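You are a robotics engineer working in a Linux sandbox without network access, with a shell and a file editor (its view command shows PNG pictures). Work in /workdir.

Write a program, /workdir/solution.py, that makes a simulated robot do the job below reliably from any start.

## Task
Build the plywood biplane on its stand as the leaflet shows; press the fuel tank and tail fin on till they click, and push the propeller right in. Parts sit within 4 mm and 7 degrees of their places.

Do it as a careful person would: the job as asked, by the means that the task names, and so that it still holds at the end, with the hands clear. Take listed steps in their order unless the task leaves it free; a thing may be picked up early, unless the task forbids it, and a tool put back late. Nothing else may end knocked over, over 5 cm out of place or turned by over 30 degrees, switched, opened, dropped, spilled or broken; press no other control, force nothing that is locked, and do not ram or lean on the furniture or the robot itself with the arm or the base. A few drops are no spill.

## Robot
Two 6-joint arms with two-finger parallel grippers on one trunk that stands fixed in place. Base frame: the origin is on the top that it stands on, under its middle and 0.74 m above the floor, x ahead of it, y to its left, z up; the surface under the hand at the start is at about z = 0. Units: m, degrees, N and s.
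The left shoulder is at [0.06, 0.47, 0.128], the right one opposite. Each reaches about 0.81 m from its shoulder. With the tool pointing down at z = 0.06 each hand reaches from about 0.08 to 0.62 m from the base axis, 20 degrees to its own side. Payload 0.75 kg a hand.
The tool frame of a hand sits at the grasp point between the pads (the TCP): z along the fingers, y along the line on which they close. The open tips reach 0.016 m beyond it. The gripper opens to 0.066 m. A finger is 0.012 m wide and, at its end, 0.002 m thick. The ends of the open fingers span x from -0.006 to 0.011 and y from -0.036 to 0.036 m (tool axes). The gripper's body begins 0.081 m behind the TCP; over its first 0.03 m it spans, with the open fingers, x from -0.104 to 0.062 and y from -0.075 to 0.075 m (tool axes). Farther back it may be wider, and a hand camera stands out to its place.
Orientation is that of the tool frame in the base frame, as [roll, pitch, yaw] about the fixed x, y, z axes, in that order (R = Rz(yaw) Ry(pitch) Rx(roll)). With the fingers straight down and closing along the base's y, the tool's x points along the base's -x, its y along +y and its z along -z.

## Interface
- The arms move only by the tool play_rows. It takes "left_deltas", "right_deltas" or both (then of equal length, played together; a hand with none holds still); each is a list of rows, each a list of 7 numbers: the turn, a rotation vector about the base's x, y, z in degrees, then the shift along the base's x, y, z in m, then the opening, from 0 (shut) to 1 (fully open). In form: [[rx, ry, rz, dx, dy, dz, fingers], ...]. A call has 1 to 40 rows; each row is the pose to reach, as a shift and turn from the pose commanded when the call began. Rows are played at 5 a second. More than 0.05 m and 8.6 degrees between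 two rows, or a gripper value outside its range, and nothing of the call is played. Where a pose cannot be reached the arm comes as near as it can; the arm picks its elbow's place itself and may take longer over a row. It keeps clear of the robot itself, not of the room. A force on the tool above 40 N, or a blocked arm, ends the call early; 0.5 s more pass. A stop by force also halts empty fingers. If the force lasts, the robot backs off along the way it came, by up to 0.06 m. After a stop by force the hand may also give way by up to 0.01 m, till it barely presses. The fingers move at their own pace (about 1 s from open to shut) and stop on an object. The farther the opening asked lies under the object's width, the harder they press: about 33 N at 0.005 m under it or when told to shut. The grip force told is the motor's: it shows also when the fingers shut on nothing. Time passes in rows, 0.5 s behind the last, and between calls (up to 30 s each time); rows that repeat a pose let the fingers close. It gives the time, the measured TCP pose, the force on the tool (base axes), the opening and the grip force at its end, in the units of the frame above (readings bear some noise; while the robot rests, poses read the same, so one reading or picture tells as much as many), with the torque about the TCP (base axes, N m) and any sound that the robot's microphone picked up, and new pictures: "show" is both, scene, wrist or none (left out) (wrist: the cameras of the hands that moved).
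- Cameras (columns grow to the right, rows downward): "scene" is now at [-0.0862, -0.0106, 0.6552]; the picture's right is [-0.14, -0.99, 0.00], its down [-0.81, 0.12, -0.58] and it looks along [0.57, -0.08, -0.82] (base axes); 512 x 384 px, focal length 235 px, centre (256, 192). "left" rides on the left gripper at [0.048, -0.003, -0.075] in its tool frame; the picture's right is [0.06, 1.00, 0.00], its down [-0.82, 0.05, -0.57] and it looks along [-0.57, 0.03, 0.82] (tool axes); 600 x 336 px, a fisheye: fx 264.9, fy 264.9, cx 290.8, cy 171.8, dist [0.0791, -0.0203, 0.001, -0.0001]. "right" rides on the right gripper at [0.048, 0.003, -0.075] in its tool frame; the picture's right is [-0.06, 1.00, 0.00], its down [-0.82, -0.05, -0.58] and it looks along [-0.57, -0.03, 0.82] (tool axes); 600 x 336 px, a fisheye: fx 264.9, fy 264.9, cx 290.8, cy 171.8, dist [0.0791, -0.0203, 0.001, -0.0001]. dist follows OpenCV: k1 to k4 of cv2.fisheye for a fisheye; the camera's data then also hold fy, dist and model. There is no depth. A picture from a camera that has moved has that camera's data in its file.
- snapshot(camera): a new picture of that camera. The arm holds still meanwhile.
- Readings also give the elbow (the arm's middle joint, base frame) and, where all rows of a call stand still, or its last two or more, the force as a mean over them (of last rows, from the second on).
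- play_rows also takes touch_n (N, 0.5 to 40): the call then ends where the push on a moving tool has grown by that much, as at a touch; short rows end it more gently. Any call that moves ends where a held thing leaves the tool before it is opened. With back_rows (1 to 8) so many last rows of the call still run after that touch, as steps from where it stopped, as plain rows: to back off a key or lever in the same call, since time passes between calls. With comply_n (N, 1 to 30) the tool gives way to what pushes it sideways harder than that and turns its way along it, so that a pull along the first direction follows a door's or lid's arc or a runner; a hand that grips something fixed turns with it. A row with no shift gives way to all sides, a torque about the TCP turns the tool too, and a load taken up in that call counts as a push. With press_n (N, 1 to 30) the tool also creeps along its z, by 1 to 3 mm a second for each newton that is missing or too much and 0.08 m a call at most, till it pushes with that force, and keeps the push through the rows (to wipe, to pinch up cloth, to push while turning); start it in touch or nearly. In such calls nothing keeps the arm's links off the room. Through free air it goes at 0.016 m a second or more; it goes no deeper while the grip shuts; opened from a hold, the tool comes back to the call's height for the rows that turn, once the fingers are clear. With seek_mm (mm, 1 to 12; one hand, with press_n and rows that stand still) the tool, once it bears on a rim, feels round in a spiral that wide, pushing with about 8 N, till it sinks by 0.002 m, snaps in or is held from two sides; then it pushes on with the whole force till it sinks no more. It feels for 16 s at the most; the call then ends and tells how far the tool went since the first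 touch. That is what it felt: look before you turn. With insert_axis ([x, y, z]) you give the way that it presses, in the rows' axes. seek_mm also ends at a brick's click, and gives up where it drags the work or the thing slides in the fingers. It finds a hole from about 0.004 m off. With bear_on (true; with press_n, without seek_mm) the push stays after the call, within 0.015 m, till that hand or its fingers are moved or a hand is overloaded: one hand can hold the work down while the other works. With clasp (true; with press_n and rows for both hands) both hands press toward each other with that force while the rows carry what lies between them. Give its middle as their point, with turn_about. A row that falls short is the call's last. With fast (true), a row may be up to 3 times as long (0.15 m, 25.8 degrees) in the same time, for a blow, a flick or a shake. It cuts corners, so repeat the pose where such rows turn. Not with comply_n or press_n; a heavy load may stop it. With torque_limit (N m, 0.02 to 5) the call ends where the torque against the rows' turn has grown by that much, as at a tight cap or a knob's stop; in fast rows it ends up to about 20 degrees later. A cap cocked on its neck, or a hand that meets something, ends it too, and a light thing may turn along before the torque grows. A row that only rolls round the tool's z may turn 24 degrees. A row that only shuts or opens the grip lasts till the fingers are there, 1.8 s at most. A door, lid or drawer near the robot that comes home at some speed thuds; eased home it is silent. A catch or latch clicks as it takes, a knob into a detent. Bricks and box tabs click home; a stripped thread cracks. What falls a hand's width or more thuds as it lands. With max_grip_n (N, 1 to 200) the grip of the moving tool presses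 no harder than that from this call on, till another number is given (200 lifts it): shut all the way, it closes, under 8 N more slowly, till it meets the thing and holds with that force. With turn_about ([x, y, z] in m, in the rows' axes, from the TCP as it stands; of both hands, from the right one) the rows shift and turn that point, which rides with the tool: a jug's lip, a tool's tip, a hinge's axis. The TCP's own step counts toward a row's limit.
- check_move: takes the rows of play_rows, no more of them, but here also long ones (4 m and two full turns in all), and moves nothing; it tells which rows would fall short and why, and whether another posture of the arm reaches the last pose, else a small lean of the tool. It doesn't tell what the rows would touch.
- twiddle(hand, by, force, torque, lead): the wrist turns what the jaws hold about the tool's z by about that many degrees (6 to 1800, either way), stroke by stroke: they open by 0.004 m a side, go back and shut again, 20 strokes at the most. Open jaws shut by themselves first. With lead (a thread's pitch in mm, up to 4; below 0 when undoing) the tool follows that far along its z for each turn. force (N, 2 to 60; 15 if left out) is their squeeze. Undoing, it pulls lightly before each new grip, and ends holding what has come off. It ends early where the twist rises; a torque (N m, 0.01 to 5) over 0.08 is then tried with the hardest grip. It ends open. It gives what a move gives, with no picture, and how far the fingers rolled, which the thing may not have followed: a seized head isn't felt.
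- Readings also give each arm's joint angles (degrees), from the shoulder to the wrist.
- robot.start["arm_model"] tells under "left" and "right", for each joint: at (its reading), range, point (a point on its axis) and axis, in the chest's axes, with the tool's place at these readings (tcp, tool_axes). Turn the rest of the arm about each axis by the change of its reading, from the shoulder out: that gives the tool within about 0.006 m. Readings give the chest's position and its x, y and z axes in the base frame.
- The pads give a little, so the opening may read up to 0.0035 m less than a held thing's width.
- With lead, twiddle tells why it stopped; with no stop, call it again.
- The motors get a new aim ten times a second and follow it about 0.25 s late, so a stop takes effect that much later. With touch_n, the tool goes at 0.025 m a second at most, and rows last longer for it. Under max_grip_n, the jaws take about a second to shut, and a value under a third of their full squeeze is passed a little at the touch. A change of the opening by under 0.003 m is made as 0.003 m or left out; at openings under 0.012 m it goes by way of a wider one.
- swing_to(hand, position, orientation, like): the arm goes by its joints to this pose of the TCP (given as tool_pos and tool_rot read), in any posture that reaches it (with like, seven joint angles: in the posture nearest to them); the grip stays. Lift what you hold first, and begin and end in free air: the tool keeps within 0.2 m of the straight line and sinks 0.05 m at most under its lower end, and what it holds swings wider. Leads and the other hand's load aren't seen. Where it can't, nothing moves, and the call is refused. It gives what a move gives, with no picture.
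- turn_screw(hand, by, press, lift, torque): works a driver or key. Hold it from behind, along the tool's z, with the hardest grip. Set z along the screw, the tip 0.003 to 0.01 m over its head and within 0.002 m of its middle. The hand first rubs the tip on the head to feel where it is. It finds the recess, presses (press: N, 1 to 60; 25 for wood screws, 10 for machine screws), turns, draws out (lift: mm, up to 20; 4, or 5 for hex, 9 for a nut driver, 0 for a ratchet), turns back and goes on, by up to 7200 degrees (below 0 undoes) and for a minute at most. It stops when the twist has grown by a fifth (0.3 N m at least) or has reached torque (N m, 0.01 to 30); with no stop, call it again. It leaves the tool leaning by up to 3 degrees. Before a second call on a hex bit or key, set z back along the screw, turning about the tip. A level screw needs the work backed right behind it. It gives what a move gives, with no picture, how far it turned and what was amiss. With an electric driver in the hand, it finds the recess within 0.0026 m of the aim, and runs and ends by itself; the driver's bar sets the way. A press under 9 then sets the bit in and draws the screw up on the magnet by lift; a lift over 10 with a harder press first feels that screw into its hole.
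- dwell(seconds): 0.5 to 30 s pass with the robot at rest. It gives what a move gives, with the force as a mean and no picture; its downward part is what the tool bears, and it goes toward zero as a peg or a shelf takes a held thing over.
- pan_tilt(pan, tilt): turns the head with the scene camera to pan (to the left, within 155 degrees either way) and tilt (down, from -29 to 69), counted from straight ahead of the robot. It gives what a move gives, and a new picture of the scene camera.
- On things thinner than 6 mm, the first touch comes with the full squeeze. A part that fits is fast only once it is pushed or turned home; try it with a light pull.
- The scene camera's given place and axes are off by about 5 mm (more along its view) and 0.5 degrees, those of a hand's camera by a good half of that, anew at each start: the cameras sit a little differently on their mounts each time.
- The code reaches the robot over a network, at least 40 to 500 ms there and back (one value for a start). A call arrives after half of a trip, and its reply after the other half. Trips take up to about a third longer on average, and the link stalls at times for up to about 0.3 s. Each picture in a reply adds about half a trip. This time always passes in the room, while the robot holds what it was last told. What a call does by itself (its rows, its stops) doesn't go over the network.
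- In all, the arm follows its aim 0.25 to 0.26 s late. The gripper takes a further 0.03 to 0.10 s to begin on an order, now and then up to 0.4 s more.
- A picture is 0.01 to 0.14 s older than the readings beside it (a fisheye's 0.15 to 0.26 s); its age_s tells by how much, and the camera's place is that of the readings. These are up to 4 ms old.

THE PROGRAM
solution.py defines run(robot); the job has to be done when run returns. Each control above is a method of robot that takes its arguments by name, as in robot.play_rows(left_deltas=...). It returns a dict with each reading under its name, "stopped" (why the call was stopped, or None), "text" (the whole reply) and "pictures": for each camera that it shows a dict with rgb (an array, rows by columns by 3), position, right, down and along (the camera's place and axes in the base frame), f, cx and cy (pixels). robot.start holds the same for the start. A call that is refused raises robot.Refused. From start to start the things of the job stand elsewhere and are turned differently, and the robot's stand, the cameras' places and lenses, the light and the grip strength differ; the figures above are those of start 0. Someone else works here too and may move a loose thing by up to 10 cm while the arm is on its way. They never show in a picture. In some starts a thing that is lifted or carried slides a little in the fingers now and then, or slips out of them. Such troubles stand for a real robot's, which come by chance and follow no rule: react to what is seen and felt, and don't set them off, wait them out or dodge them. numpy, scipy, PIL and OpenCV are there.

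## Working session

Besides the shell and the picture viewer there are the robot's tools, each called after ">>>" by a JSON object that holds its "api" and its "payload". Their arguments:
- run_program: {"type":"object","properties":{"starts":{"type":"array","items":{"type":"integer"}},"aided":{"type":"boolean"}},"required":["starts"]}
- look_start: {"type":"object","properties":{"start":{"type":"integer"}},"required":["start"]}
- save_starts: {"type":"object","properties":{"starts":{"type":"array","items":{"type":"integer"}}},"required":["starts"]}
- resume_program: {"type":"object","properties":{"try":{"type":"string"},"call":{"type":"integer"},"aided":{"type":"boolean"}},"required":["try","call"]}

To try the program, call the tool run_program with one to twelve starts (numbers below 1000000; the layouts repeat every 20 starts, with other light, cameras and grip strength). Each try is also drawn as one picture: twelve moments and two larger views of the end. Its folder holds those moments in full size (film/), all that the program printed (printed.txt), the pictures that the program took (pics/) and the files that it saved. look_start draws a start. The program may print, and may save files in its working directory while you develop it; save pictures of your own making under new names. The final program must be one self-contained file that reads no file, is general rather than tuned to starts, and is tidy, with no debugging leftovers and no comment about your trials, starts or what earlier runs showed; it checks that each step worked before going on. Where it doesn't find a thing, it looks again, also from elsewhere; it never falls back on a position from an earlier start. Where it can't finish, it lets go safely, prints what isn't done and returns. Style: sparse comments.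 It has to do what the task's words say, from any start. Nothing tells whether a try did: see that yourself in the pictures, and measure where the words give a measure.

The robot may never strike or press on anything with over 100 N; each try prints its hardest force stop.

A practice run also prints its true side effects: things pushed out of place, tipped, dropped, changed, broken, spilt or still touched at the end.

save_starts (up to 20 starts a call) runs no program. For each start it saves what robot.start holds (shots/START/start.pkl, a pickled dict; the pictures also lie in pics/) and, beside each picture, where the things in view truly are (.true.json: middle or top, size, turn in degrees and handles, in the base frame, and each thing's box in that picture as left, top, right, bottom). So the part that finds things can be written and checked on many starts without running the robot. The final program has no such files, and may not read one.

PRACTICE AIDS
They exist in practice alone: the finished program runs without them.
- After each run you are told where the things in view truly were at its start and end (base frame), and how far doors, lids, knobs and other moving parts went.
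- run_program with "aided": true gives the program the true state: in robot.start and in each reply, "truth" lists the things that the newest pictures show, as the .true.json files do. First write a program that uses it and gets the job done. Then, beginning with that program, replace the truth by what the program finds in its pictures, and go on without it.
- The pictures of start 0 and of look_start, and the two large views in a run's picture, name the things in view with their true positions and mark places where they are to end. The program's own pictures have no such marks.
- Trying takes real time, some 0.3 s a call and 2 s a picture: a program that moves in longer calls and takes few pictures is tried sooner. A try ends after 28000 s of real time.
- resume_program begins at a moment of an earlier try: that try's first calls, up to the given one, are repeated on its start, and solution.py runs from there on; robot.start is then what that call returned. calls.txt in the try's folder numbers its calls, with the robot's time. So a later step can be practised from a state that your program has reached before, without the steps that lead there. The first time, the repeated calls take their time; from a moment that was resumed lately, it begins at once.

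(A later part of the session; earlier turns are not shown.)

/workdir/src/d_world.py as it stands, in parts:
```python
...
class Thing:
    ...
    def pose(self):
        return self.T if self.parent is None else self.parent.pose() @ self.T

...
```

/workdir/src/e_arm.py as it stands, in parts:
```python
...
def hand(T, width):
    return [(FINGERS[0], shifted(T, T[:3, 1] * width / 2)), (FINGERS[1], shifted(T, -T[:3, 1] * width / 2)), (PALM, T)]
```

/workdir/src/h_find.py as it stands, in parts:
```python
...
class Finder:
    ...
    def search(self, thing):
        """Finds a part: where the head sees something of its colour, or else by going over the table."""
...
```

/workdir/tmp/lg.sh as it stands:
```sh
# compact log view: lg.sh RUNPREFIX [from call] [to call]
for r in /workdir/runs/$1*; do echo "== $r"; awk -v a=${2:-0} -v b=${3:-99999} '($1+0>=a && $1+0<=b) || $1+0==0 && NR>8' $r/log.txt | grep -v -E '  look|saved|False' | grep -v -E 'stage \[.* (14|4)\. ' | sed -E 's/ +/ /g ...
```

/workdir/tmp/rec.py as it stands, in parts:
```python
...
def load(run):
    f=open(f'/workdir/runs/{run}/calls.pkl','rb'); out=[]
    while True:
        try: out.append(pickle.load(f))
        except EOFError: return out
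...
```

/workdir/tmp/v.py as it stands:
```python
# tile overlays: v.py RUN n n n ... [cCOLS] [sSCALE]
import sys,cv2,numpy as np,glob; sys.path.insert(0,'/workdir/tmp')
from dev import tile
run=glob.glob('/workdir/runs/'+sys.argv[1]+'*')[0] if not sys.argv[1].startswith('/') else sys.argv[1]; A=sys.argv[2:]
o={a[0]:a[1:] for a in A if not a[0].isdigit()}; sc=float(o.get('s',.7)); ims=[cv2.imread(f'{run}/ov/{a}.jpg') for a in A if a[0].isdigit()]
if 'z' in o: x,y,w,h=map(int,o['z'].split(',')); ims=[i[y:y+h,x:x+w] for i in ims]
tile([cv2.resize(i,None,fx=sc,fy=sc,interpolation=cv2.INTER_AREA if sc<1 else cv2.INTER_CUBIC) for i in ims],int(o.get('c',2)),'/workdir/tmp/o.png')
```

>>> {"api": "run_program", "payload": {"starts": [1,2,3,5,8,15]}}

```text
start 1: the program ran to its end; ended at 1324 s after 502 calls; force stops 2, the hardest at 40 N; side effects: none; picture: runs/023_start1/film.png
truly, at the start (base frame, m): biplane stand middle [0.328, 0.07, 0.041], turned -101.0 degrees; undercarriage middle [0.294, -0.165, 0.04], turned -83.0 degrees; lower wing middle [0.33, 0.356, 0.028], turned -94.0 degrees; fuselage middle [0.167, -0.164, 0.035], turned -166.0 degrees; wing strut middle [0.307, -0.246, 0.036], turned -83.0 degrees; wing strut middle [0.312, -0.284, 0.036], turned -83.0 degrees; upper wing middle [0.403, 0.35, 0.028], turned -94.0 degrees; tailplane middle [0.265, 0.433, 0.028], turned -94.0 degrees; propeller middle [0.332, -0.318, 0.043], turned 7.0 degrees; fuel tank middle [0.194, 0.308, 0.007], turned 14.0 degrees; tail fin middle [0.17, 0.223, 0.006], turned -116.0 degrees; wing parts board middle [0.335, 0.355, 0.013], turned -94.0 degrees; fuselage parts board middle [0.35, -0.224, 0.025], turned -83.0 degrees; biplane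 leaflet middle [0.602, 0.047, 0.133], turned -93.0 degrees
truly, at the end (base frame, m): biplane stand middle [0.317, 0.041, 0.041], turned -96.0 degrees; undercarriage middle [0.29, 0.044, 0.043], turned -96.0 degrees; lower wing middle [0.29, 0.044, 0.063], turned -95.0 degrees; fuselage middle [0.319, 0.042, 0.101], turned -95.0 degrees; wing strut middle [0.283, -0.033, 0.092], turned -95.0 degrees; wing strut middle [0.297, 0.122, 0.092], turned -95.0 degrees; upper wing middle [0.29, 0.045, 0.121], turned -95.0 degrees; tailplane middle [0.265, 0.433, 0.028], turned -94.0 degrees; propeller middle [0.332, -0.319, 0.043], turned 8.0 degrees; fuel tank middle [0.29, 0.044, 0.131], turned 84.0 degrees; tail fin middle [0.17, 0.223, 0.006], turned -116.0 degrees; wing parts board middle [0.335, 0.355, 0.013], turned -94.0 degrees; fuselage parts board middle [0.35, -0.225, 0.025], turned -82.0 degrees
 83, in main
    job.build(last)
    ~~~~~~~~~^^^^^^
  File "/workdir/src/i_job.py", line 351, in build
    raise Trouble('giving up on the %s' % thing.name)
a_kin.Trouble: giving up on the tailplane

done 7

start 2: the program ran to its end; ended at 989 s after 436 calls; force stops 1, the hardest at 41 N; side effects: none; picture: runs/023_start2/film.png
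truly, at the start (base frame, m): biplane stand middle [0.299, 0.051, 0.041], turned 159.0 degrees; undercarriage middle [0.118, -0.034, 0.036], turned -122.0 degrees; lower wing middle [0.281, 0.391, 0.028], turned -93.0 degrees; fuselage middle [0.322, -0.239, 0.051], turned -178.0 degrees; wing strut middle [0.225, -0.273, 0.036], turned -88.0 degrees; wing strut middle [0.226, -0.311, 0.036], turned -88.0 degrees; upper wing middle [0.354, 0.388, 0.028], turned -93.0 degrees; tailplane middle [0.213, 0.467, 0.028], turned -93.0 degrees; propeller middle [0.243, -0.347, 0.043], turned 2.0 degrees; fuel tank middle [0.168, 0.298, 0.015], turned -94.0 degrees; tail fin middle [0.166, 0.157, 0.006], turned 32.0 degrees; wing parts board middle [0.286, 0.391, 0.013], turned -93.0 degrees; fuselage parts board middle [0.27, -0.255, 0.025], turned -88.0 degrees; biplane leaflet middle [0.524, 0.098, 0.133], turned -93.0 degrees
truly, at the end (base frame, m): biplane stand middle [0.298, 0.051, 0.041], turned 159.0 degrees; undercarriage middle [0.308, 0.076, 0.043], turned 159.0 degrees; lower wing middle [0.308, 0.076, 0.063], turned -22.0 degrees; fuselage middle [0.297, 0.049, 0.101], turned 158.0 degrees; wing strut middle [0.235, 0.105, 0.092], turned -22.0 degrees; wing strut middle [0.38, 0.047, 0.092], turned -22.0 degrees; upper wing middle [0.308, 0.076, 0.121], turned -21.0 degrees; tailplane middle [0.213, 0.467, 0.028], turned -93.0 degrees; propeller middle [0.242, -0.347, 0.043], turned 2.0 degrees; fuel tank middle [0.308, 0.076, 0.131], turned -22.0 degrees; tail fin middle [0.166, 0.157, 0.006], turned 32.0 degrees; wing parts board middle [0.286, 0.391, 0.013], turned -93.0 degrees; fuselage parts board middle [0.27, -0.256, 0.025], turned -88.0 degrees
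 83, in main
    job.build(last)
    ~~~~~~~~~^^^^^^
  File "/workdir/src/i_job.py", line 351, in build
    raise Trouble('giving up on the %s' % thing.name)
a_kin.Trouble: giving up on the tailplane

done 7

start 3: the program ran to its end; ended at 1117 s after 515 calls; force stops 8, the hardest at 40 N; side effects: plane tank is still touched; picture: runs/023_start3/film.png
truly, at the start (base frame, m): biplane stand middle [0.305, 0.044, 0.041], turned 93.0 degrees; undercarriage middle [0.153, -0.343, 0.036], turned 90.0 degrees; lower wing middle [0.27, 0.344, 0.028], turned -108.0 degrees; fuselage middle [0.14, -0.102, 0.035], turned 177.0 degrees; wing strut middle [0.24, -0.277, 0.036], turned -91.0 degrees; wing strut middle [0.24, -0.315, 0.036], turned -91.0 degrees; upper wing middle [0.339, 0.322, 0.028], turned -108.0 degrees; tailplane middle [0.224, 0.435, 0.028], turned -108.0 degrees; propeller middle [0.256, -0.351, 0.043], turned -1.0 degrees; fuel tank middle [0.157, 0.367, 0.007], turned 52.0 degrees; tail fin middle [0.21, 0.198, 0.006], turned 143.0 degrees; biplane leaflet middle [0.546, 0.076, 0.133], turned -92.0 degrees; wing parts board middle [0.274, 0.343, 0.013], turned -108.0 degrees; fuselage parts board middle [0.287, -0.261, 0.025], turned -91.0 degrees
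truly, at the end (base frame, m): biplane stand middle [0.303, 0.042, 0.041], turned 92.0 degrees; undercarriage middle [0.33, 0.043, 0.043], turned -88.0 degrees; lower wing middle [0.33, 0.043, 0.063], turned -89.0 degrees; fuselage middle [0.301, 0.042, 0.101], turned 92.0 degrees; wing strut middle [0.328, 0.121, 0.092], turned -89.0 degrees; wing strut middle [0.331, -0.035, 0.092], turned -89.0 degrees; upper wing middle [0.33, 0.043, 0.121], turned -89.0 degrees; tailplane middle [0.224, 0.435, 0.028], turned -108.0 degrees; propeller middle [0.256, -0.352, 0.043], turned -1.0 degrees; fuel tank middle [0.33, 0.043, 0.13], turned -88.0 degrees; tail fin middle [0.21, 0.198, 0.006], turned 143.0 degrees; biplane leaflet middle [0.546, 0.076, 0.133], turned -92.0 degrees; fuselage parts board middle [0.286, -0.261, 0.025], turned -91.0 degrees; wing parts board middle [0.274, 0.343, 0.013], turned -108.0 degrees
 line 83, in main
    job.build(last)
    ~~~~~~~~~^^^^^^
  File "/workdir/src/i_job.py", line 351, in build
    raise Trouble('giving up on the %s' % thing.name)
a_kin.Trouble: giving up on the tank

done 6

start 5: the program ran to its end; ended at 946 s after 425 calls; force stops 8, the hardest at 40 N; side effects: none; picture: runs/023_start5/film.png
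truly, at the start (base frame, m): biplane stand middle [0.318, -0.022, 0.041], turned 159.0 degrees; undercarriage middle [0.301, -0.227, 0.04], turned -95.0 degrees; lower wing middle [0.341, 0.3, 0.028], turned -91.0 degrees; fuselage middle [0.396, -0.286, 0.051], turned 175.0 degrees; wing strut middle [0.296, -0.308, 0.036], turned -95.0 degrees; wing strut middle [0.292, -0.346, 0.036], turned -95.0 degrees; upper wing middle [0.414, 0.298, 0.028], turned -91.0 degrees; tailplane middle [0.271, 0.374, 0.028], turned -91.0 degrees; propeller middle [0.305, -0.384, 0.043], turned -5.0 degrees; fuel tank middle [0.274, 0.211, 0.023], turned -106.0 degrees; tail fin middle [0.362, 0.132, 0.006], turned -140.0 degrees; fuselage parts board middle [0.343, -0.297, 0.025], turned -95.0 degrees; wing parts board middle [0.346, 0.3, 0.013], turned -91.0 degrees; biplane leaflet middle [0.585, 0.051, 0.133], turned -86.0 degrees
truly, at the end (base frame, m): biplane stand middle [0.317, -0.025, 0.041], turned 160.0 degrees; lower wing middle [0.326, 0.0, 0.063], turned -20.0 degrees; fuselage middle [0.316, -0.027, 0.101], turned 161.0 degrees; wing strut middle [0.253, 0.027, 0.092], turned -20.0 degrees; wing strut middle [0.399, -0.027, 0.092], turned -20.0 degrees; upper wing middle [0.326, 0.0, 0.121], turned -20.0 degrees; tailplane middle [0.271, 0.374, 0.028], turned -91.0 degrees; propeller middle [0.303, -0.385, 0.043], turned -5.0 degrees; fuel tank middle [0.326, 0.0, 0.131], turned 161.0 degrees; tail fin middle [0.362, 0.132, 0.006], turned -140.0 degrees; wing parts board middle [0.346, 0.3, 0.013], turned -91.0 degrees; biplane leaflet middle [0.585, 0.051, 0.133], turned -86.0 degrees; fuselage parts board middle [0.341, -0.298, 0.025], turned -95.0 degrees
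 line 83, in main
    job.build(last)
    ~~~~~~~~~^^^^^^
  File "/workdir/src/i_job.py", line 351, in build
    raise Trouble('giving up on the %s' % thing.name)
a_kin.Trouble: giving up on the tank

done 6

start 8: the program ran to its end; ended at 2807 s after 1079 calls; force stops 1, the hardest at 40 N; side effects: none; picture: runs/023_start8/film.png
truly, at the start (base frame, m): biplane stand middle [0.333, -0.012, 0.041], turned -83.0 degrees; undercarriage middle [0.125, -0.224, 0.036], turned -71.0 degrees; lower wing middle [0.318, 0.303, 0.028], turned -94.0 degrees; fuselage middle [0.16, -0.117, 0.035], turned 93.0 degrees; wing strut middle [0.279, -0.296, 0.036], turned -87.0 degrees; wing strut middle [0.281, -0.334, 0.036], turned -87.0 degrees; upper wing middle [0.391, 0.297, 0.028], turned -94.0 degrees; tailplane middle [0.253, 0.38, 0.028], turned -94.0 degrees; propeller middle [0.3, -0.37, 0.043], turned 3.0 degrees; fuel tank middle [0.277, 0.158, 0.01], turned 87.0 degrees; tail fin middle [0.158, 0.111, 0.006], turned 142.0 degrees; wing parts board middle [0.323, 0.302, 0.013], turned -94.0 degrees; fuselage parts board middle [0.324, -0.278, 0.025], turned -87.0 degrees; biplane leaflet middle [0.584, -0.013, 0.133], turned -80.0 degrees
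truly, at the end (base frame, m): biplane stand middle [0.325, -0.021, 0.041], turned -86.0 degrees; undercarriage middle [0.299, -0.023, 0.044], turned -85.0 degrees; lower wing middle [0.299, -0.023, 0.063], turned -84.0 degrees; fuselage middle [0.393, 0.043, 0.054], turned -106.0 degrees; wing strut middle [0.316, -0.061, 0.069], turned 33.0 degrees; wing strut middle [0.291, 0.054, 0.092], turned -84.0 degrees; upper wing middle [0.369, 0.062, 0.07], turned -105.0 degrees; tailplane middle [0.458, 0.02, 0.048], turned -106.0 degrees; propeller middle [0.299, -0.37, 0.043], turned 3.0 degrees; fuel tank middle [0.37, 0.067, 0.078], turned 74.0 degrees; tail fin middle [0.463, 0.033, 0.069], turned -105.0 degrees; biplane leaflet middle [0.585, -0.013, 0.133], turned -80.0 degrees; fuselage parts board middle [0.323, -0.278, 0.025], turned -87.0 degrees; wing parts board middle [0.323, 0.302, 0.013], turned -94.0 degrees
, line 83, in main
    job.build(last)
    ~~~~~~~~~^^^^^^
  File "/workdir/src/i_job.py", line 351, in build
    raise Trouble('giving up on the %s' % thing.name)
a_kin.Trouble: giving up on the fin

done 8

start 15: the program ran to its end; ended at 1262 s after 512 calls; force stops 2, the hardest at 40 N; side effects: none; picture: runs/023_start15/film.png
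truly, at the start (base frame, m): biplane stand middle [0.286, -0.029, 0.041], turned -94.0 degrees; undercarriage middle [0.248, -0.239, 0.04], turned -98.0 degrees; lower wing middle [0.264, 0.243, 0.028], turned -85.0 degrees; fuselage middle [0.34, -0.304, 0.051], turned 172.0 degrees; wing strut middle [0.239, -0.321, 0.036], turned -98.0 degrees; wing strut middle [0.233, -0.358, 0.036], turned -98.0 degrees; upper wing middle [0.336, 0.249, 0.028], turned -85.0 degrees; tailplane middle [0.186, 0.307, 0.028], turned -85.0 degrees; propeller middle [0.244, -0.397, 0.043], turned -8.0 degrees; fuel tank middle [0.159, 0.171, 0.018], turned 98.0 degrees; tail fin middle [0.261, 0.086, 0.006], turned -31.0 degrees; biplane leaflet middle [0.539, 0.001, 0.133], turned -96.0 degrees; wing parts board middle [0.269, 0.243, 0.013], turned -85.0 degrees; fuselage parts board middle [0.286, -0.311, 0.025], turned -98.0 degrees
truly, at the end (base frame, m): biplane stand middle [0.283, -0.038, 0.041], turned -90.0 degrees; lower wing middle [0.256, -0.038, 0.063], turned -90.0 degrees; fuselage middle [0.284, -0.037, 0.101], turned -89.0 degrees; wing strut middle [0.257, -0.116, 0.092], turned -90.0 degrees; wing strut middle [0.256, 0.04, 0.092], turned -90.0 degrees; upper wing middle [0.256, -0.038, 0.121], turned -90.0 degrees; tailplane middle [0.353, -0.036, 0.095], turned -89.0 degrees; propeller middle [0.243, -0.398, 0.043], turned -8.0 degrees; fuel tank middle [0.256, -0.038, 0.131], turned -89.0 degrees; tail fin middle [0.261, 0.086, 0.006], turned -31.0 degrees; wing parts board middle [0.269, 0.243, 0.013], turned -85.0 degrees; fuselage parts board middle [0.286, -0.313, 0.025], turned -98.0 degrees; biplane leaflet middle [0.539, 0.001, 0.133], turned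 -96.0 degrees
, line 83, in main
    job.build(last)
    ~~~~~~~~~^^^^^^
  File "/workdir/src/i_job.py", line 351, in build
    raise Trouble('giving up on the %s' % thing.name)
a_kin.Trouble: giving up on the fin

done 8
```

```bash
cd /workdir; cat > tmp/ev.sh <<'E'
# events only: ev.sh RUNPREFIX [from] [to]
for r in /workdir/runs/$1*; do echo "== $r"; awk -v a=${2:-0} -v b=${3:-99999} '($1+0>=a && $1+0<=b)' $r/log.txt | grep -E 'DONE|TROUBLE| > |!!' | sed -E 's/ +/ /g; s/\[ /[/g; s/ \]/]/g; s/^([0-9]+) 0 /\1 /; s/ clicks 0//' | awk '{k=$0; sub(/^[0-9]+ [0-9]* ?/,"",k); if(c[k]++<2) print}' | cut -c1-${W:-150}; done
E
bash tmp/ev.sh 023_start15; bash tmp/ev.sh 023_start2;  bash tmp/ev.sh 023_start3
```

```text
== /workdir/runs/023_start15
13 > search tank
19 > search fin
59 DONE undercarriage [0.1 0.2 -0.3 0.1 -0. 0.]
90 DONE lower wing [0.4 0.3 0.3 0.3 0.4 0.1]
125 DONE fuselage [0.4 0.1 -0.2 -0. 0.2 0.2]
150 > withdraw
152 TROUBLE the strut is stuck
152 > recover strut
154 380 > look_over
181 DONE strut [10. 4.1 -6.3 -2.6 9.5 -0.1]
217 DONE strut [0.2 -1.1 -0.4 0.6 -0.1 0.2]
251 > press upper wing (6,)
265 TROUBLE the upper wing is not home
265 > recover upper wing
300 DONE upper wing [0.1 -0.4 0.4 0. -0.2 0.2]
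330 > withdraw
341 > snap
350 > press tank (12, 19, 26, 32)
362 880 !! play_rows stops so far: 1, the hardest at 40 N | stopped in row 8 (right hand): the force on the tool passed its limit at 40 N (the reading
362 880 TROUBLE a move ended early: stopped in row 8 (right hand): the force on the tool passed its limit at 40 N (the readings are from after the sto
362 880 > recover tank
367 > press tank (12, 19, 26, 32)
378 923 !! play_rows stops so far: 2, the hardest at 40 N | stopped in row 11 (right hand): the force on the tool passed its limit at 40 N (the readin
378 923 TROUBLE a move ended early: stopped in row 11 (right hand): the force on the tool passed its limit at 40 N (the readings are from after the st
378 923 > recover tank
400 DONE tank [0.2 -1. 0.5 0.5 -0.5 0.7]
417 TROUBLE the tailplane is not where it should be
417 > recover tailplane
418 1033 > look_over
482 DONE tailplane [6.4 -0.8 0.6 -0.1 -0.2 -0.1]
485 TROUBLE no way to bring the fin to its place
485 > recover fin
488 TROUBLE no way to bring the fin to its place
488 > recover fin
512 TROUBLE giving up on the fin
== /workdir/runs/023_start2
13 > search undercarriage
20 > search tank
26 > search fin
61 DONE undercarriage [-0. -0. -0. 0.1 -0.1 -0.1]
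86 > withdraw
103 DONE lower wing [0.3 -0.1 0.3 -0.3 0.1 0.2]
135 DONE fuselage [-0.3 -0.1 0.1 0.1 0. 0.3]
164 DONE strut [0.2 1.3 -0.4 -0.2 0.1 1.1]
196 DONE strut [-0.5 1.2 0.5 -0.1 -0.3 -0.4]
233 DONE upper wing [0.2 -0.1 0.2 0.1 -0. -0.1]
263 > withdraw
280 > snap
289 > press tank (12, 19, 26, 32)
299 683 !! play_rows stops so far: 1, the hardest at 41 N | stopped in row 7 (left hand): the force on the tool passed its limit at 41 N (the readings
299 683 TROUBLE a move ended early: stopped in row 7 (left hand): the force on the tool passed its limit at 41 N (the readings are from after the stop
299 683 > recover tank
304 > press tank (12, 19, 26, 32)
320 DONE tank [0.1 0.1 0.6 -0.1 0.2 -0.8]
328 752 !! play_rows left hand out of reach, approached as far as the arm can: row 7 (row 7: the arm would meet the robot's body; short by 0.007 m and
328 752 TROUBLE a move ended early: out of reach
328 752 > recover tailplane
340 778 !! play_rows left hand out of reach, approached as far as the arm can: row 2 (row 2: the arm would meet the robot's body; short by 0.007 m and
340 778 TROUBLE a move ended early: out of reach
340 778 > recover tailplane
352 804 !! play_rows left hand out of reach, approached as far as the arm can: row 2 (row 2: the arm would meet the robot's body; short by 0.005 m and
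364 831 !! play_rows left hand out of reach, approached as far as the arm can: row 1 (row 1: the arm would meet the robot's body; short by 0.004 m and
376 857 !! play_rows left hand out of reach, approached as far as the arm can: row 2 (row 2: the arm would meet the robot's body; short by 0.004 m and
388 883 !! play_rows left hand out of reach, approached as far as the arm can: row 2 (row 2: the arm would meet the robot's body; short by 0.006 m and
400 909 !! play_rows left hand out of reach, approached as far as the arm can: row 2 (row 2: the arm would meet the robot's body; short by 0.004 m and
412 936 !! play_rows left hand out of reach, approached as far as the arm can: row 2 (row 2: the arm would meet the robot's body; short by 0.006 m and
436 988 TROUBLE giving up on the tailplane
== /workdir/runs/023_start3
13 > search undercarriage
19 > search fuselage
26 > search tank
32 > search fin
71 DONE undercarriage [0.1 -0.1 -0.1 0.1 0. -0.]
93 > withdraw
108 > withdraw
129 DONE lower wing [-0.2 0.2 0.2 -0.1 -0.1 0.]
141 320 !! play_rows stopped in row 8 (left hand): the held thing left the tool; the commanded pose is now the measured one
141 320 TROUBLE a move ended early: stopped in row 8 (left hand): the held thing left the tool; the commanded pose is now the measured one
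141 320 > recover fuselage
143 323 > search fuselage
196 430 !! play_rows left hand out of reach, approached as far as the arm can: row 1 (row 1: joint 5 at its end (1 is at the shoulder); short by 0.009
196 430 TROUBLE a move ended early: out of reach
196 430 > recover fuselage
197 432 > look_over
222 DONE fuselage [-0.3 -0.5 0. 0.1 -0.1 -0.3]
252 DONE strut [0.5 -0.4 -0.4 0.2 0.1 -0.1]
283 DONE strut [0.1 1.8 0.2 0.1 0.3 -1.4]
331 DONE upper wing [0.4 0.1 0.5 0.1 -0. -0.5]
340 728 !! play_rows left hand out of reach, approached as far as the arm can: row 2 (row 2: the arm would meet the robot's body; short by 0.003 m and
340 728 TROUBLE a move ended early: out of reach
340 728 > recover tank
350 751 !! play_rows left hand out of reach, approached as far as the arm can: row 3 (row 3: the arm would meet the robot's body; short by 0.007 m and
350 751 > recover tank
383 > snap
392 > press tank (12, 19, 26, 32)
403 867 !! play_rows stops so far: 1, the hardest at 40 N | stopped in row 7 (left hand): the force on the tool passed its limit at 40 N (the readings
403 867 TROUBLE a move ended early: stopped in row 7 (left hand): the force on the tool passed its limit at 40 N (the readings are from after the stop
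408 > press tank (12, 19, 26, 32)
419 904 !! play_rows stops so far: 2, the hardest at 40 N | stopped in row 8 (left hand): the force on the tool passed its limit at 40 N (the readings
419 904 TROUBLE a move ended early: stopped in row 8 (left hand): the force on the tool passed its limit at 40 N (the readings are from after the stop
435 939 !! play_rows stops so far: 3, the hardest at 40 N | stopped in row 8 (left hand): the force on the tool passed its limit at 40 N (the readings
435 939 TROUBLE a move ended early: stopped in row 8 (left hand): the force on the tool passed its limit at 40 N (the readings are from after the stop
451 974 !! play_rows stops so far: 4, the hardest at 40 N | stopped in row 7 (left hand): the force on the tool passed its limit at 40 N (the readings
451 974 TROUBLE a move ended early: stopped in row 7 (left hand): the force on the tool passed its limit at 40 N (the readings are from after the stop
467 1009 !! play_rows stops so far: 5, the hardest at 40 N | stopped in row 7 (left hand): the force on the tool passed its limit at 40 N (the reading
483 1045 !! play_rows stops so far: 6, the hardest at 40 N | stopped in row 8 (left hand): the force on the tool passed its limit at 40 N (the reading
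499 1081 !! play_rows stops so far: 7, the hardest at 40 N | stopped in row 7 (left hand): the force on the tool passed its limit at 40 N (the reading
515 1117 !! play_rows stops so far: 8, the hardest at 40 N | stopped in row 7 (left hand): the force on the tool passed its limit at 40 N (the reading
515 1117 TROUBLE giving up on the tank
```

```bash
cd /workdir; cat > tmp/snd.py <<'E'
import sys,re; sys.path[:0]=['/workdir/tmp']
from rec import *
import glob,os
for r in sorted(glob.glob('/workdir/runs/'+sys.argv[1]+'*')):
    f=open(r+'/calls.pkl','rb'); n=0; keys=set()
    while True:
        try: k,kw,rep=pickle.load(f)
        except EOFError: break
        if 'text' in rep and re.search('sound|click|heard|thud|micro',rep['text'],re.I): print(os.path.basename(r),n,[l for l in rep['text'].split('\n') if re.search('sound|click|heard|thud|micro',l,re.I)])
        keys|=set(x[:40] for x in rep if not x.startswith(('left_','right_'))); n+=1
    print(keys) if len(sys.argv)>2 else 0
E
python3 tmp/snd.py 023; python3 tmp/snd.py 023_start1/ k 2>&1 | tail -1; bash tmp/ev.sh 023_start1/ ; bash tmp/ev.sh 023_start5 | head -24;  W=130 bash tmp/ev.sh 023_start8
```

```text
023_start1 292 ['heard: snap']
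023_start15 343 ['heard: snap']
023_start2 282 ['heard: snap']
023_start3 384 ['heard: snap']
023_start5 278 ['heard: snap']
023_start8 279 ['heard: snap']
023_start8 677 ['heard: snap']
NotADirectoryError: [Errno 20] Not a directory: '/workdir/runs/023_start1/calls.pkl/calls.pkl'
== /workdir/runs/023_start1/calls.pkl
== /workdir/runs/023_start1/calls.txt
== /workdir/runs/023_start1/film
== /workdir/runs/023_start1/film.png
== /workdir/runs/023_start1/log.txt
== /workdir/runs/023_start1/ov
== /workdir/runs/023_start1/pics
== /workdir/runs/023_start1/printed.txt
== /workdir/runs/023_start1/solution.py
== /workdir/runs/023_start1/state_0.pkl
== /workdir/runs/023_start1/state_1.pkl
== /workdir/runs/023_start1/state_2.pkl
== /workdir/runs/023_start1/state_3.pkl
== /workdir/runs/023_start1/state_4.pkl
== /workdir/runs/023_start1/state_5.pkl
== /workdir/runs/023_start1/state_6.pkl
== /workdir/runs/023_start1/state_7.pkl
== /workdir/runs/023_start5
13 > search tank
19 > search fin
60 DONE undercarriage [-0.1 -0. -0. -0. -0. 0.]
97 DONE lower wing [0.5 -0.3 0.3 0.5 0.1 0.]
129 DONE fuselage [-0.4 -0.1 -0. 0.1 -0.1 0.2]
163 DONE strut [-0.5 2.3 -0.3 -0.2 -0.2 1.7]
195 DONE strut [0.2 2.1 -0.5 -0.3 0.1 -1.3]
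216 TROUBLE the upper wing is not where it should be
216 > recover upper wing
218 428 > look_over
246 DONE upper wing [0.3 -0.2 -0.1 0.5 0.1 -0.]
276 > snap
285 > press tank (12, 19, 26, 32)
296 583 !! play_rows stops so far: 1, the hardest at 40 N | stopped in row 10 (right hand): the force on the tool passed its limit at 40 N (the readin
296 583 TROUBLE a move ended early: stopped in row 10 (right hand): the force on the tool passed its limit at 40 N (the readings are from after the st
296 583 > recover tank
302 > press tank (12, 19, 26, 32)
306 610 !! play_rows right hand out of reach, approached as far as the arm can: row 1 (row 1: the arm is stretched; short by 0.014 m and 1.0 degrees) 
306 610 TROUBLE a move ended early: out of reach
306 610 > recover tank
321 649 !! play_rows stops so far: 2, the hardest at 40 N | stopped in row 9 (right hand): the force on the tool passed its limit at 40 N (the reading
321 649 TROUBLE a move ended early: stopped in row 9 (right hand): the force on the tool passed its limit at 40 N (the readings are from after the sto
330 673 !! play_rows right hand out of reach, approached as far as the arm can: row 1 (row 1: the arm is stretched; short by 0.013 m and 0.0 degrees) 
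== /workdir/runs/023_start8
13 > search undercarriage
20 > search fuselage
30 > search tank
37 > search fin
72 DONE undercarriage [-0.1 -0. -0. 0.1 -0.1 -0.2]
105 DONE lower wing [-0.2 0.2 0.2 -0.1 -0. -0.3]
141 DONE fuselage [-0.8 0. 0.1 0. -0.3 0.3]
169 DONE strut [0.5 -1.4 0. 0.3 -0. -0.8]
200 DONE strut [-0.1 3.2 -0. 0.2 -0.3 -2.2]
233 DONE upper wing [-0.7 -0. 0.2 0.2 -0.1 -1.]
277 > snap
286 > press tank (12, 19, 26, 32)
296 630 !! play_rows stops so far: 1, the hardest at 40 N | stopped in row 10 (right hand): the force on the tool passed its limit
296 630 TROUBLE a move ended early: stopped in row 10 (right hand): the force on the tool passed its limit at 40 N (the readings a
296 630 > recover tank
302 > press tank (12, 19, 26, 32)
318 DONE tank [-0.6 -0.5 0.5 0.5 -0.1 0.9]
383 DONE tailplane [-2.3 -0.1 -0. 0. -0.2 1.3]
430 > withdraw
443 TROUBLE the fuselage is not where it should be
443 > recover fin
445 972 > look_over
463 > withdraw
480 TROUBLE the fuselage is not where it should be
480 > recover fin
482 1037 > look_over
518 > put_down right
616 TROUBLE the fin does not go on
618 1277 !! play_rows right hand out of reach, approached as far as the arm can: row 3 (row 3: the arm is stretched; short by 0.00
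618 1277 TROUBLE a move ended early: out of reach
676 > snap
681 TROUBLE the fin is not where it should be
686 > put_down right
694 > search fin
705 TROUBLE no place to look from
733 TROUBLE no place to look from
741 1631 !! play_rows right hand out of reach, approached as far as the arm can: row 25 (row 25: the arm would meet the robot's bo
741 1631 TROUBLE a move ended early: out of reach
801 TROUBLE the fin is not to be found
892 TROUBLE the fin is not to be found
1061 > press fin (12, 19, 26, 32)
1079 TROUBLE the fin is not home
1079 TROUBLE giving up on the finawk: fatal: cannot open file `/workdir/runs/023_start1/calls.pkl/log.txt' for reading: Not a directory
awk: fatal: cannot open file `/workdir/runs/023_start1/calls.txt/log.txt' for reading: Not a directory
awk: fatal: cannot open file `/workdir/runs/023_start1/film/log.txt' for reading: No such file or directory
awk: fatal: cannot open file `/workdir/runs/023_start1/film.png/log.txt' for reading: Not a directory
awk: fatal: cannot open file `/workdir/runs/023_start1/log.txt/log.txt' for reading: Not a directory
awk: fatal: cannot open file `/workdir/runs/023_start1/ov/log.txt' for reading: No such file or directory
awk: fatal: cannot open file `/workdir/runs/023_start1/pics/log.txt' for reading: No such file or directory
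awk: fatal: cannot open file `/workdir/runs/023_start1/printed.txt/log.txt' for reading: Not a directory
awk: fatal: cannot open file `/workdir/runs/023_start1/solution.py/log.txt' for reading: Not a directory
awk: fatal: cannot open file `/workdir/runs/023_start1/state_0.pkl/log.txt' for reading: Not a directory
awk: fatal: cannot open file `/workdir/runs/023_start1/state_1.pkl/log.txt' for reading: Not a directory
awk: fatal: cannot open file `/workdir/runs/023_start1/state_2.pkl/log.txt' for reading: Not a directory
awk: fatal: cannot open file `/workdir/runs/023_start1/state_3.pkl/log.txt' for reading: Not a directory
awk: fatal: cannot open file `/workdir/runs/023_start1/state_4.pkl/log.txt' for reading: Not a directory
awk: fatal: cannot open file `/workdir/runs/023_start1/state_5.pkl/log.txt' for reading: Not a directory
awk: fatal: cannot open file `/workdir/runs/023_start1/state_6.pkl/log.txt' for reading: Not a directory
awk: fatal: cannot open file `/workdir/runs/023_start1/state_7.pkl/log.txt' for reading: Not a directory
```

```bash
cd /workdir; sed -i 's#for r in /workdir/runs/$1\*; do#for r in $(ls -d /workdir/runs/$1 2>/dev/null || ls -d /workdir/runs/$1*); do#' tmp/ev.sh tmp/lg.sh; sed -i "s#run=glob.glob('/workdir/runs/'+sys.argv\[1\]+'\*')\[0\]#run=sorted(glob.glob('/workdir/runs/'+sys.argv[1]+'*'))[0]#" tmp/v.py; W=200 bash tmp/ev.sh 023_start1 300 | head -12; cat > tmp/t7.py <<'E'
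import sys,re; sys.path[:0]=['/workdir/tmp','/workdir/src']
from devjob import *
for run,ns in (('023_start1',[292]),('023_start15',[343]),('023_start2',[282]),('023_start3',[384]),('023_start5',[278]),('023_start8',[279,677])):
    C=load(run)
    for n in ns:
        h=[k for k in C[n][1] if 'deltas' in k][0][:-7]
        print(run,[(np.round(C[k][2][h+'_contact_force'][2]),'S'*('snap' in C[k][2]['text'])) for k in range(n-4,n+3) if C[k][0]=='play_rows'])
    for n,(k,kw,r) in enumerate(C):
        if "robot's body" in r.get('text',''):
            h=[k for k in kw if 'deltas' in k][0][:-7]; T=pose(Rotation.from_euler('xyz',r[h+'_tool_rot'],degrees=True).as_matrix(),r[h+'_tool_pos']); q=ik(h,T)
            B=hand(T,r[h+'_width'])
            print('  ',n,h,(q/DEG).round(),(T[:3,3]*1e3).round(),'x',T[:3,0].round(1),'z',T[:3,2].round(1),'feet %.0f pole %.0f'%(gap(B,FEET,.2)*1e3,gap(B,FIXTURES[2:],.2)*1e3))
E
cd /tmp; python3 /workdir/tmp/t7.py
```

```text
== /workdir/runs/023_start1
300 > press tank (12, 19, 26, 32)
311 791 !! play_rows stops so far: 1, the hardest at 40 N | stopped in row 5 (left hand): the force on the tool passed its limit at 40 N (the readings are from after the stop); the commanded pose is n
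311 791 TROUBLE a move ended early: stopped in row 5 (left hand): the force on the tool passed its limit at 40 N (the readings are from after the stop); the commanded pose is now the measured one
311 791 > recover tank
316 > press tank (12, 19, 26, 32)
327 834 !! play_rows stops so far: 2, the hardest at 40 N | stopped in row 12 (left hand): the force on the tool passed its limit at 40 N (the readings are from after the stop); the commanded pose is 
327 834 TROUBLE a move ended early: stopped in row 12 (left hand): the force on the tool passed its limit at 40 N (the readings are from after the stop); the commanded pose is now the measured one
327 834 > recover tank
348 DONE tank [-0.6 -0.7 0.7 0.3 -0.5 0.1]
358 915 TROUBLE the fingers did not close on the tailplane
358 915 > recover tailplane
023_start1 [(np.float64(-0.0), ''), (np.float64(-0.0), ''), (np.float64(12.0), 'S'), (np.float64(17.0), ''), (np.float64(25.0), '')]
023_start15 [(np.float64(3.0), ''), (np.float64(14.0), ''), (np.float64(22.0), 'S'), (np.float64(28.0), ''), (np.float64(0.0), '')]
023_start2 [(np.float64(4.0), ''), (np.float64(16.0), ''), (np.float64(21.0), 'S'), (np.float64(30.0), ''), (np.float64(-1.0), '')]
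   328 left [ -2. -29. 152.   1.  59. -89.] [213. 468.  57.] x [-0.1 -1.  -0. ] z [-0.  0. -1.] feet 8 pole 200
   340 left [ -3. -29. 151.   0.  62.  91.] [211. 463.  62.] x [0.1 1.  0. ] z [-0.1  0.  -1. ] feet 7 pole 200
   352 left [ -0. -29. 151.  -0.  61. -86.] [212. 470.  60.] x [-0.1 -1.   0. ] z [-0. -0. -1.] feet 8 pole 200
   364 left [ -3. -29. 151.   0.  61.  91.] [212. 462.  62.] x [0.1 1.  0. ] z [-0.1  0.  -1. ] feet 8 pole 200
   376 left [ -0. -28. 151.  -0.  60. -86.] [213. 470.  59.] x [-0.1 -1.   0. ] z [-0.1 -0.  -1. ] feet 9 pole 200
   388 left [ -3. -29. 151.   0.  61.  91.] [211. 463.  60.] x [0.1 1.  0. ] z [-0.1  0.  -1. ] feet 8 pole 200
   400 left [ -0. -28. 151.  -0.  61. -86.] [213. 469.  60.] x [-0.1 -1.   0. ] z [-0.1 -0.  -1. ] feet 9 pole 200
   412 left [ -3. -29. 151.   0.  61.  91.] [211. 463.  60.] x [0.1 1.  0. ] z [-0.1  0.  -1. ] feet 8 pole 200
   424 left [  0. -28. 151.  -0.  61. -86.] [212. 470.  60.] x [-0.1 -1.   0. ] z [-0.1 -0.  -1. ] feet 8 pole 200
   436 left [ -3. -29. 151.   0.  61.  91.] [211. 463.  61.] x [0.1 1.  0. ] z [-0.1  0.  -1. ] feet 8 pole 200
023_start3 [(np.float64(-1.0), ''), (np.float64(2.0), ''), (np.float64(12.0), 'S'), (np.float64(19.0), ''), (np.float64(28.0), '')]
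   340 left [-44. -29. 155.  -1.  55. -10.] [160. 369.  42.] x [-0.8  0.6  0. ] z [-0.  0. -1.] feet 8 pole 200
   350 left [-45. -35. 154.  -1.  63. -10.] [153. 374.  66.] x [-0.8  0.6  0. ] z [-0.  0. -1.] feet 0 pole 200
023_start5 [(np.float64(7.0), ''), (np.float64(17.0), ''), (np.float64(21.0), 'S'), (np.float64(34.0), ''), (np.float64(-6.0), '')]
023_start8 [(np.float64(1.0), ''), (np.float64(13.0), ''), (np.float64(18.0), 'S'), (np.float64(25.0), ''), (np.float64(-1.0), '')]
023_start8 [(np.float64(-2.0), ''), (np.float64(-4.0), ''), (np.float64(15.0), 'S'), (np.float64(20.0), ''), (np.float64(24.0), '')]
   741 right [  -9.   -6.  137.   18.   88. -140.] [ 205. -430.   88.] x [ 0.4 -0.7 -0.6] z [-0.5  0.4 -0.7] feet 35 pole 200
```

```bash
cd /workdir; awk '($1+0>=137 && $1+0<=181)' runs/023_start15/log.txt | sed -E 's/ +/ /g; s/\[ /[/g; s/ \]/]/g; s/^([0-9]+) 0 /\1 /; s/read \[[^]]*\] //; s/ wing :[^ ]*//; s/ (fin|tank|prope|tailp):[^ ]*//g' | cut -c1-150
```

```text
137 342 took strut w 5.7 [0. 0.2 0.4 0.1 -0. 0.1]
139 look *stand:0.97/43 fusel:0.91/117 *strut:0.80/99 strut:0.91/121
139 plan strut 0.0 [('right', 6, [-0.0, -0.0, 33.0], [0.0, 0.0, -1.0])]
141 look *stand:0.97/20 fusel:0.97/147 *lower:0.88/120 fusel:0.91/178 *strut:0.75/98 strut:0.79/17 upper:0.59/73
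141 stage [-2.6 -2.6 14. 1. 0. 0. 0.] seen [3. 1. 37.1] rot [0.3 -0.3 0.2] S [282.5 -30.9]
143 look *stand:0.99/27 fusel:0.96/139 *lower:0.85/111 fusel:0.88/173 *strut:0.72/99 upper:0.66/59
143 stage [-2.6 -2.6 14. 1. 0. 0. 0.] seen [-1.9 -1.8 12.9] rot [0.1 -0. -0.3] S [282.5 -30.9]
145 look *stand:0.96/28 fusel:0.95/138 *lower:0.83/98 fusel:0.89/178 *strut:0.68/97 upper:0.67/46
145 stage [-2.6 -2.6 4. 1. 0. 0. 0.] seen [-2.2 -1.8 4.2] rot [0.1 0. -0.1] S [282.4 -30.8]
148 look *stand:0.98/27 fusel:0.94/141 *lower:0.82/100 fusel:0.88/192 *strut:0.66/97 upper:0.80/20
148 stage [0.6 0.6 -1. 1. 0.2 0.2 -2.] seen [-0.2 -1.3 -0.5] rot [0. -4.5 -0.7] S [283.4 -30.8]
150 look *stand:0.96/18 fusel:0.95/123 *lower:0.93/120 fusel:0.91/194 *strut:0.74/98 upper:0.82/24
150 stage [1.6 2.6 -1. 1. 0.2 0.2 -2.] seen [5.3 3.9 -0.7] rot [-0.2 -4.6 -0.4] S [283.4 -30.4]
150 > withdraw
152 look *stand:1.00/18 fusel:0.96/151 *lower:0.82/183 fusel:0.89/174 *strut:0.69/97
152 stage [0 0 10 0 0 0 0] seen [5.3 2.1 0.3] rot [-1.1 7.3 -0.6] S [282.8 -30.6]
152 TROUBLE the strut is stuck
152 > recover strut
154 380 > look_over
156 385 look stand:0.89/35 fusel:1.00/64 lower:0.88/36 fusel:0.86/39 upper:0.83/60
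157 look stand:0.94/76 fusel:1.00/89 fusel:0.90/38 *strut:0.78/99
157 plan strut 0.0 [('right', 6, [0.0, -0.0, 32.0], [0.0, -0.0, -1.0])]
159 look *stand:0.99/21 fusel:0.96/143 *lower:0.86/138 fusel:0.90/179 *strut:0.71/98 upper:0.54/73
159 stage [-2.6 -2.6 14. 1. 0. 0. 0.] seen [-2.3 -0. 38.] rot [0.8 0.7 0.2] S [282.6 -30.7]
161 look *stand:1.00/26 fusel:0.95/137 *lower:0.85/108 fusel:0.87/172 *strut:0.72/98 upper:0.64/65
161 stage [-2.6 -2.6 14. 1. 0. 0. 0.] seen [-1.9 -2.6 13.9] rot [0.1 0. -0.1] S [282.5 -30.7]
163 look *stand:0.99/29 fusel:0.95/140 *lower:0.82/99 fusel:0.91/175 *strut:0.71/99 upper:0.66/48
163 stage [-2.6 -2.6 4. 1. 0. 0. 0.] seen [-2.3 -2.5 4.6] rot [0.1 0. -0.1] S [282.5 -30.7]
166 look *stand:0.94/31 fusel:0.95/139 *lower:0.82/104 fusel:0.87/192 *strut:0.71/97 upper:0.80/17
166 stage [0.6 0.6 -1. 1. 0.2 0.2 -2.] seen [-0.4 -0. -1.7] rot [0.2 -4.4 0.5] S [283. -31.]
168 look *stand:0.95/27 fusel:0.94/124 *lower:0.84/94 fusel:0.91/190 *strut:0.71/97 upper:0.71/16
168 stage [1.8 1.4 -1. 1. 0.2 0.2 -2.] seen [-0.3 -0.2 -0.9] rot [0.9 -3. -0.6] S [283.3 -31.5]
170 look *stand:1.00/25 fusel:0.94/121 *lower:0.91/88 fusel:0.62/202 *strut:0.72/97 upper:0.59/19
170 stage [3. 2.4 -1. 1. 0.2 0.2 -2.] seen [-0.2 -0.2 -2.1] rot [1.7 -2.9 -1.4] S [282.3 -33.6]
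172 look *stand:1.00/30 fusel:0.93/111 *lower:0.93/85 fusel:0.63/197 *strut:0.74/97 upper:0.58/13
172 stage [4. 3.4 -1. 1. 0.2 0.2 -2.] seen [-0.2 0.1 -2.7] rot [0.6 -1.6 -1.] S [281.5 -36.8]
174 look *stand:0.92/25 fusel:0.94/137 *lower:0.61/150 fusel:0.91/181 *strut:0.69/97
174 stage [-0.1 0. -3.2 0. 0.1 0.1 -2.] seen [0.1 0. -6.1] rot [-0.1 -1. -0.9] S [282.8 -36.5]
178 look *stand:0.99/37 fusel:0.91/133 *lower:0.79/182 fusel:0.90/161 *strut:0.74/91 upper:0.67/39
181 look stand:0.97/128 fusel:1.00/70 *lower:0.70/103 fusel:0.88/172 *strut:0.91/104 upper:0.77/19
181 DONE strut [10. 4.1 -6.3 -2.6 9.5 -0.1] clicks 0
181 saved 4 call 181
```

```bash
cd /workdir; python3 tmp/v.py 023_start15 145 148 150 168 178 181 s.62 c2
```

```text
(no output)
```

View /workdir/tmp/o.png

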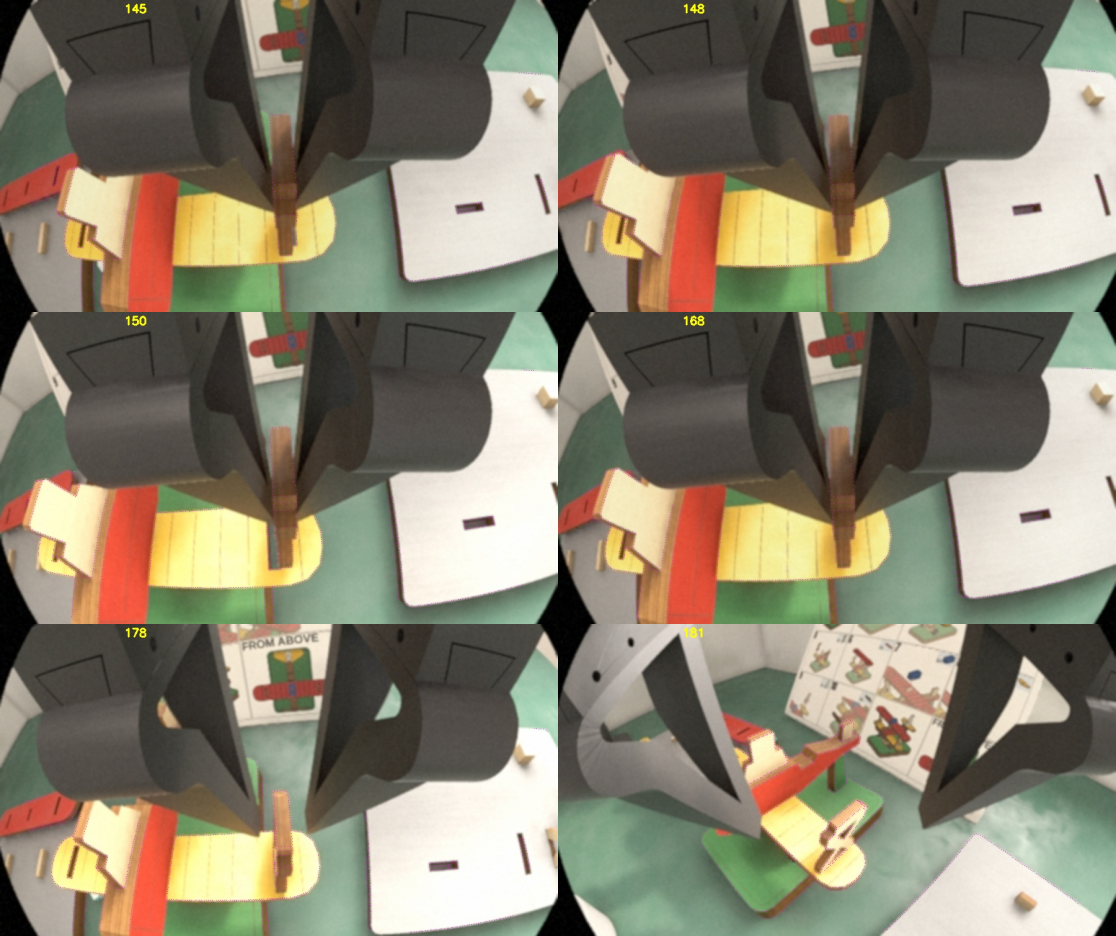

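```bash
cd /workdir; cat > tmp/ll.sh <<'E'
awk -v a=$2 -v b=$3 '($1+0>=a && $1+0<=b)' /workdir/runs/$1/log.txt | grep -v saved | sed -E 's/ +/ /g; s/\[ /[/g; s/ \]/]/g; s/^([0-9]+) 0 /\1 /; s/read \[[^]]*\] //; s/ wing :[^ ]*//; s/ (fin|tank|prope|tailp|strut|under):[^ ]*//g' | cut -c1-${W:-140}
E
bash tmp/ll.sh 023_start8 383 445;  python3 tmp/v.py 023_start8 418 422 428 435 441 443 s.62 c2
```

```text
383 look *stand:0.80/21 fusel:0.97/65 lower:0.61/39 *fusel:0.77/165 upper:0.88/85 *tailp:0.85/136
383 DONE tailplane [-2.3 -0.1 -0. 0. -0.2 1.3] clicks 0
387 look stand:0.93/89 lower:0.72/50 fusel:0.74/21 *fin:0.89/71
387 plan fin 5.9 [('left', 28, [0.0, -1.0, 8.0], [-1.0, 0.0, -0.0]), ('right', 6, [0.0, 2.0, 22.0], [0.0, 0.3, -1.0])]
391 look *stand:0.84/118 fusel:1.00/20 lower:0.66/74 fusel:0.85/70 *fin:0.93/74
393 look *stand:0.80/118 fusel:1.00/23 lower:0.56/67 fusel:0.79/13 *fin:0.77/136
397 873 took fin w 27.2 [-0.7 -0. 0.4 0.2 -0. -0.3]
399 look *stand:0.82/72 lower:0.57/53 fusel:0.91/25 *fin:0.77/160
399 plan fin 5.3 [('left', 28, [-1.0, -1.0, 8.0], [-1.0, 0.0, 0.0]), ('right', 6, [0.0, 2.0, 22.0], [0.0, 0.5, -0.9])]
401 look *stand:0.86/92 lower:0.77/58 fusel:0.82/33 upper:0.62/54 *fin:0.82/165
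404 look *fin:0.96/67
406 look *fin:0.99/84
410 905 took fin w 4.9 [0. 0.3 4.1 0.5 0.1 -0.1]
415 look *fin:0.83/126
415 plan fin 0.6 [('right', 6, [-0.0, 2.0, 26.0], [-0.0, 0.5, -0.9])]
417 look *stand:0.98/13 fusel:0.91/13 *fusel:0.69/30 *fin:0.80/96
417 stage [2.6 2.6 14. 1. 0. 0. 0.] seen [-2.3 1.8 30.1] rot [2. -1.5 0.1] S [336.7 -8.4]
419 look *stand:1.00/15 fusel:0.99/16 *fusel:0.71/24 *fin:0.87/98
419 stage [2.6 2.6 14. 1. 0. 0. 0.] seen [0. 1.7 22.] rot [0.3 -1.4 -0.5] S [336.7 -8.4]
421 look *stand:0.96/24 fusel:0.93/17 *fusel:0.52/21 *fin:0.87/114
421 stage [2.6 2.6 4. 1. 0. 0. 0.] seen [1.2 1.6 9.3] rot [1.1 -0.8 -0.3] S [336.7 -8.4]
423 look *stand:0.97/17 fusel:0.92/18 *fusel:0.70/19 *fin:0.87/110
423 stage [2.6 2.6 4. 1. 0. 0. 0.] seen [3.4 0.7 13.] rot [3.5 -0.9 -0.5] S [336.7 -8.3]
425 look *stand:0.95/20 fusel:1.00/20 *fusel:0.60/22 *fin:0.89/111
425 stage [2.6 2.6 4. 1. 0. 0. 0.] seen [2.8 2.3 11.9] rot [0.2 -0.8 -0.3] S [336.7 -8.3]
428 look *stand:0.97/36 fusel:1.00/27 *fusel:0.95/12 *fin:0.80/116
428 stage [-0.6 -0.6 -1. 1. -0.2 -0.2 -2.] seen [-1.1 -2. 0.2] rot [-0.7 -0.8 -0.1] S [336.7 -8.4]
430 look *stand:0.97/40 fusel:0.99/28 *fusel:1.00/12 *fin:0.84/116
430 stage [-0.6 -0.6 -1. 1. -0.2 -0.2 -2.] seen [-3.5 -3.5 1.] rot [-0.6 -1.6 0.1] S [336.6 -8.5]
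430 > withdraw
432 look *stand:0.00/0 *fusel:0.70/25 *fin:0.80/99
432 stage [0 0 10 0 0 0 0] seen [1.7 -0.1 19.2] rot [2. -0.3 -0.2] S [336.4 -8.5]
434 look *stand:0.00/0 *fusel:0.68/21 *fin:0.86/110
434 stage [2.6 -2.6 14. 1. 0. 0. 0.] seen [-0.3 -3.7 15.] rot [-0.6 -1.3 -0.1] S [336.5 -8.5]
436 look *stand:0.00/0 *fusel:0.66/15 *fin:0.85/114
436 stage [2.6 -2.6 4. 1. 0. 0. 0.] seen [2.2 -3. 8.8] rot [-0.1 -1. -0.6] S [336.5 -8.5]
439 look *stand:0.94/16 *fusel:0.00/0 *fin:0.86/116
439 stage [-0.6 0.6 -1. 1. -0.2 0.2 -2.] seen [1.9 -1. 1.5] rot [-0.1 -1.4 -0.6] S [336.3 -8.3]
441 look *stand:0.95/13 *fusel:0.57/12 *fin:0.86/114
441 stage [-2.6 2.4 -1. 1. -0.2 0.2 -2.] seen [-1. 1. 2.3] rot [-0.5 -1.1 -0.5] S [336.5 -8.3]
443 look *stand:0.00/0 *fusel:0.00/0 *fin:0.83/115
443 TROUBLE the fuselage is not where it should be
443 > recover fin
445 972 > look_over[ WARN:0@0.200] global loadsave.cpp:275 findDecoder imread_('/workdir/runs/023_start8/ov/418.jpg'): can't open/read file: check file path/integrity
[ WARN:0@0.200] global loadsave.cpp:275 findDecoder imread_('/workdir/runs/023_start8/ov/422.jpg'): can't open/read file: check file path/integrity
[ WARN:0@0.202] global loadsave.cpp:275 findDecoder imread_('/workdir/runs/023_start8/ov/435.jpg'): can't open/read file: check file path/integrity
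Traceback (most recent call last):
  File "/workdir/tmp/v.py", line 7, in <module>
    tile([cv2.resize(i,None,fx=sc,fy=sc,interpolation=cv2.INTER_AREA if sc<1 else cv2.INTER_CUBIC) for i in ims],int(o.get('c',2)),'/workdir/tmp/o.png')
          ~~~~~~~~~~^^^^^^^^^^^^^^^^^^^^^^^^^^^^^^^^^^^^^^^^^^^^^^^^^^^^^^^^^^^^^^^^^^^^^^^^^^^^^^
cv2.error: OpenCV(4.12.0) /io/opencv/modules/imgproc/src/resize.cpp:4208: error: (-215:Assertion failed) !ssize.empty() in function 'resize'
```

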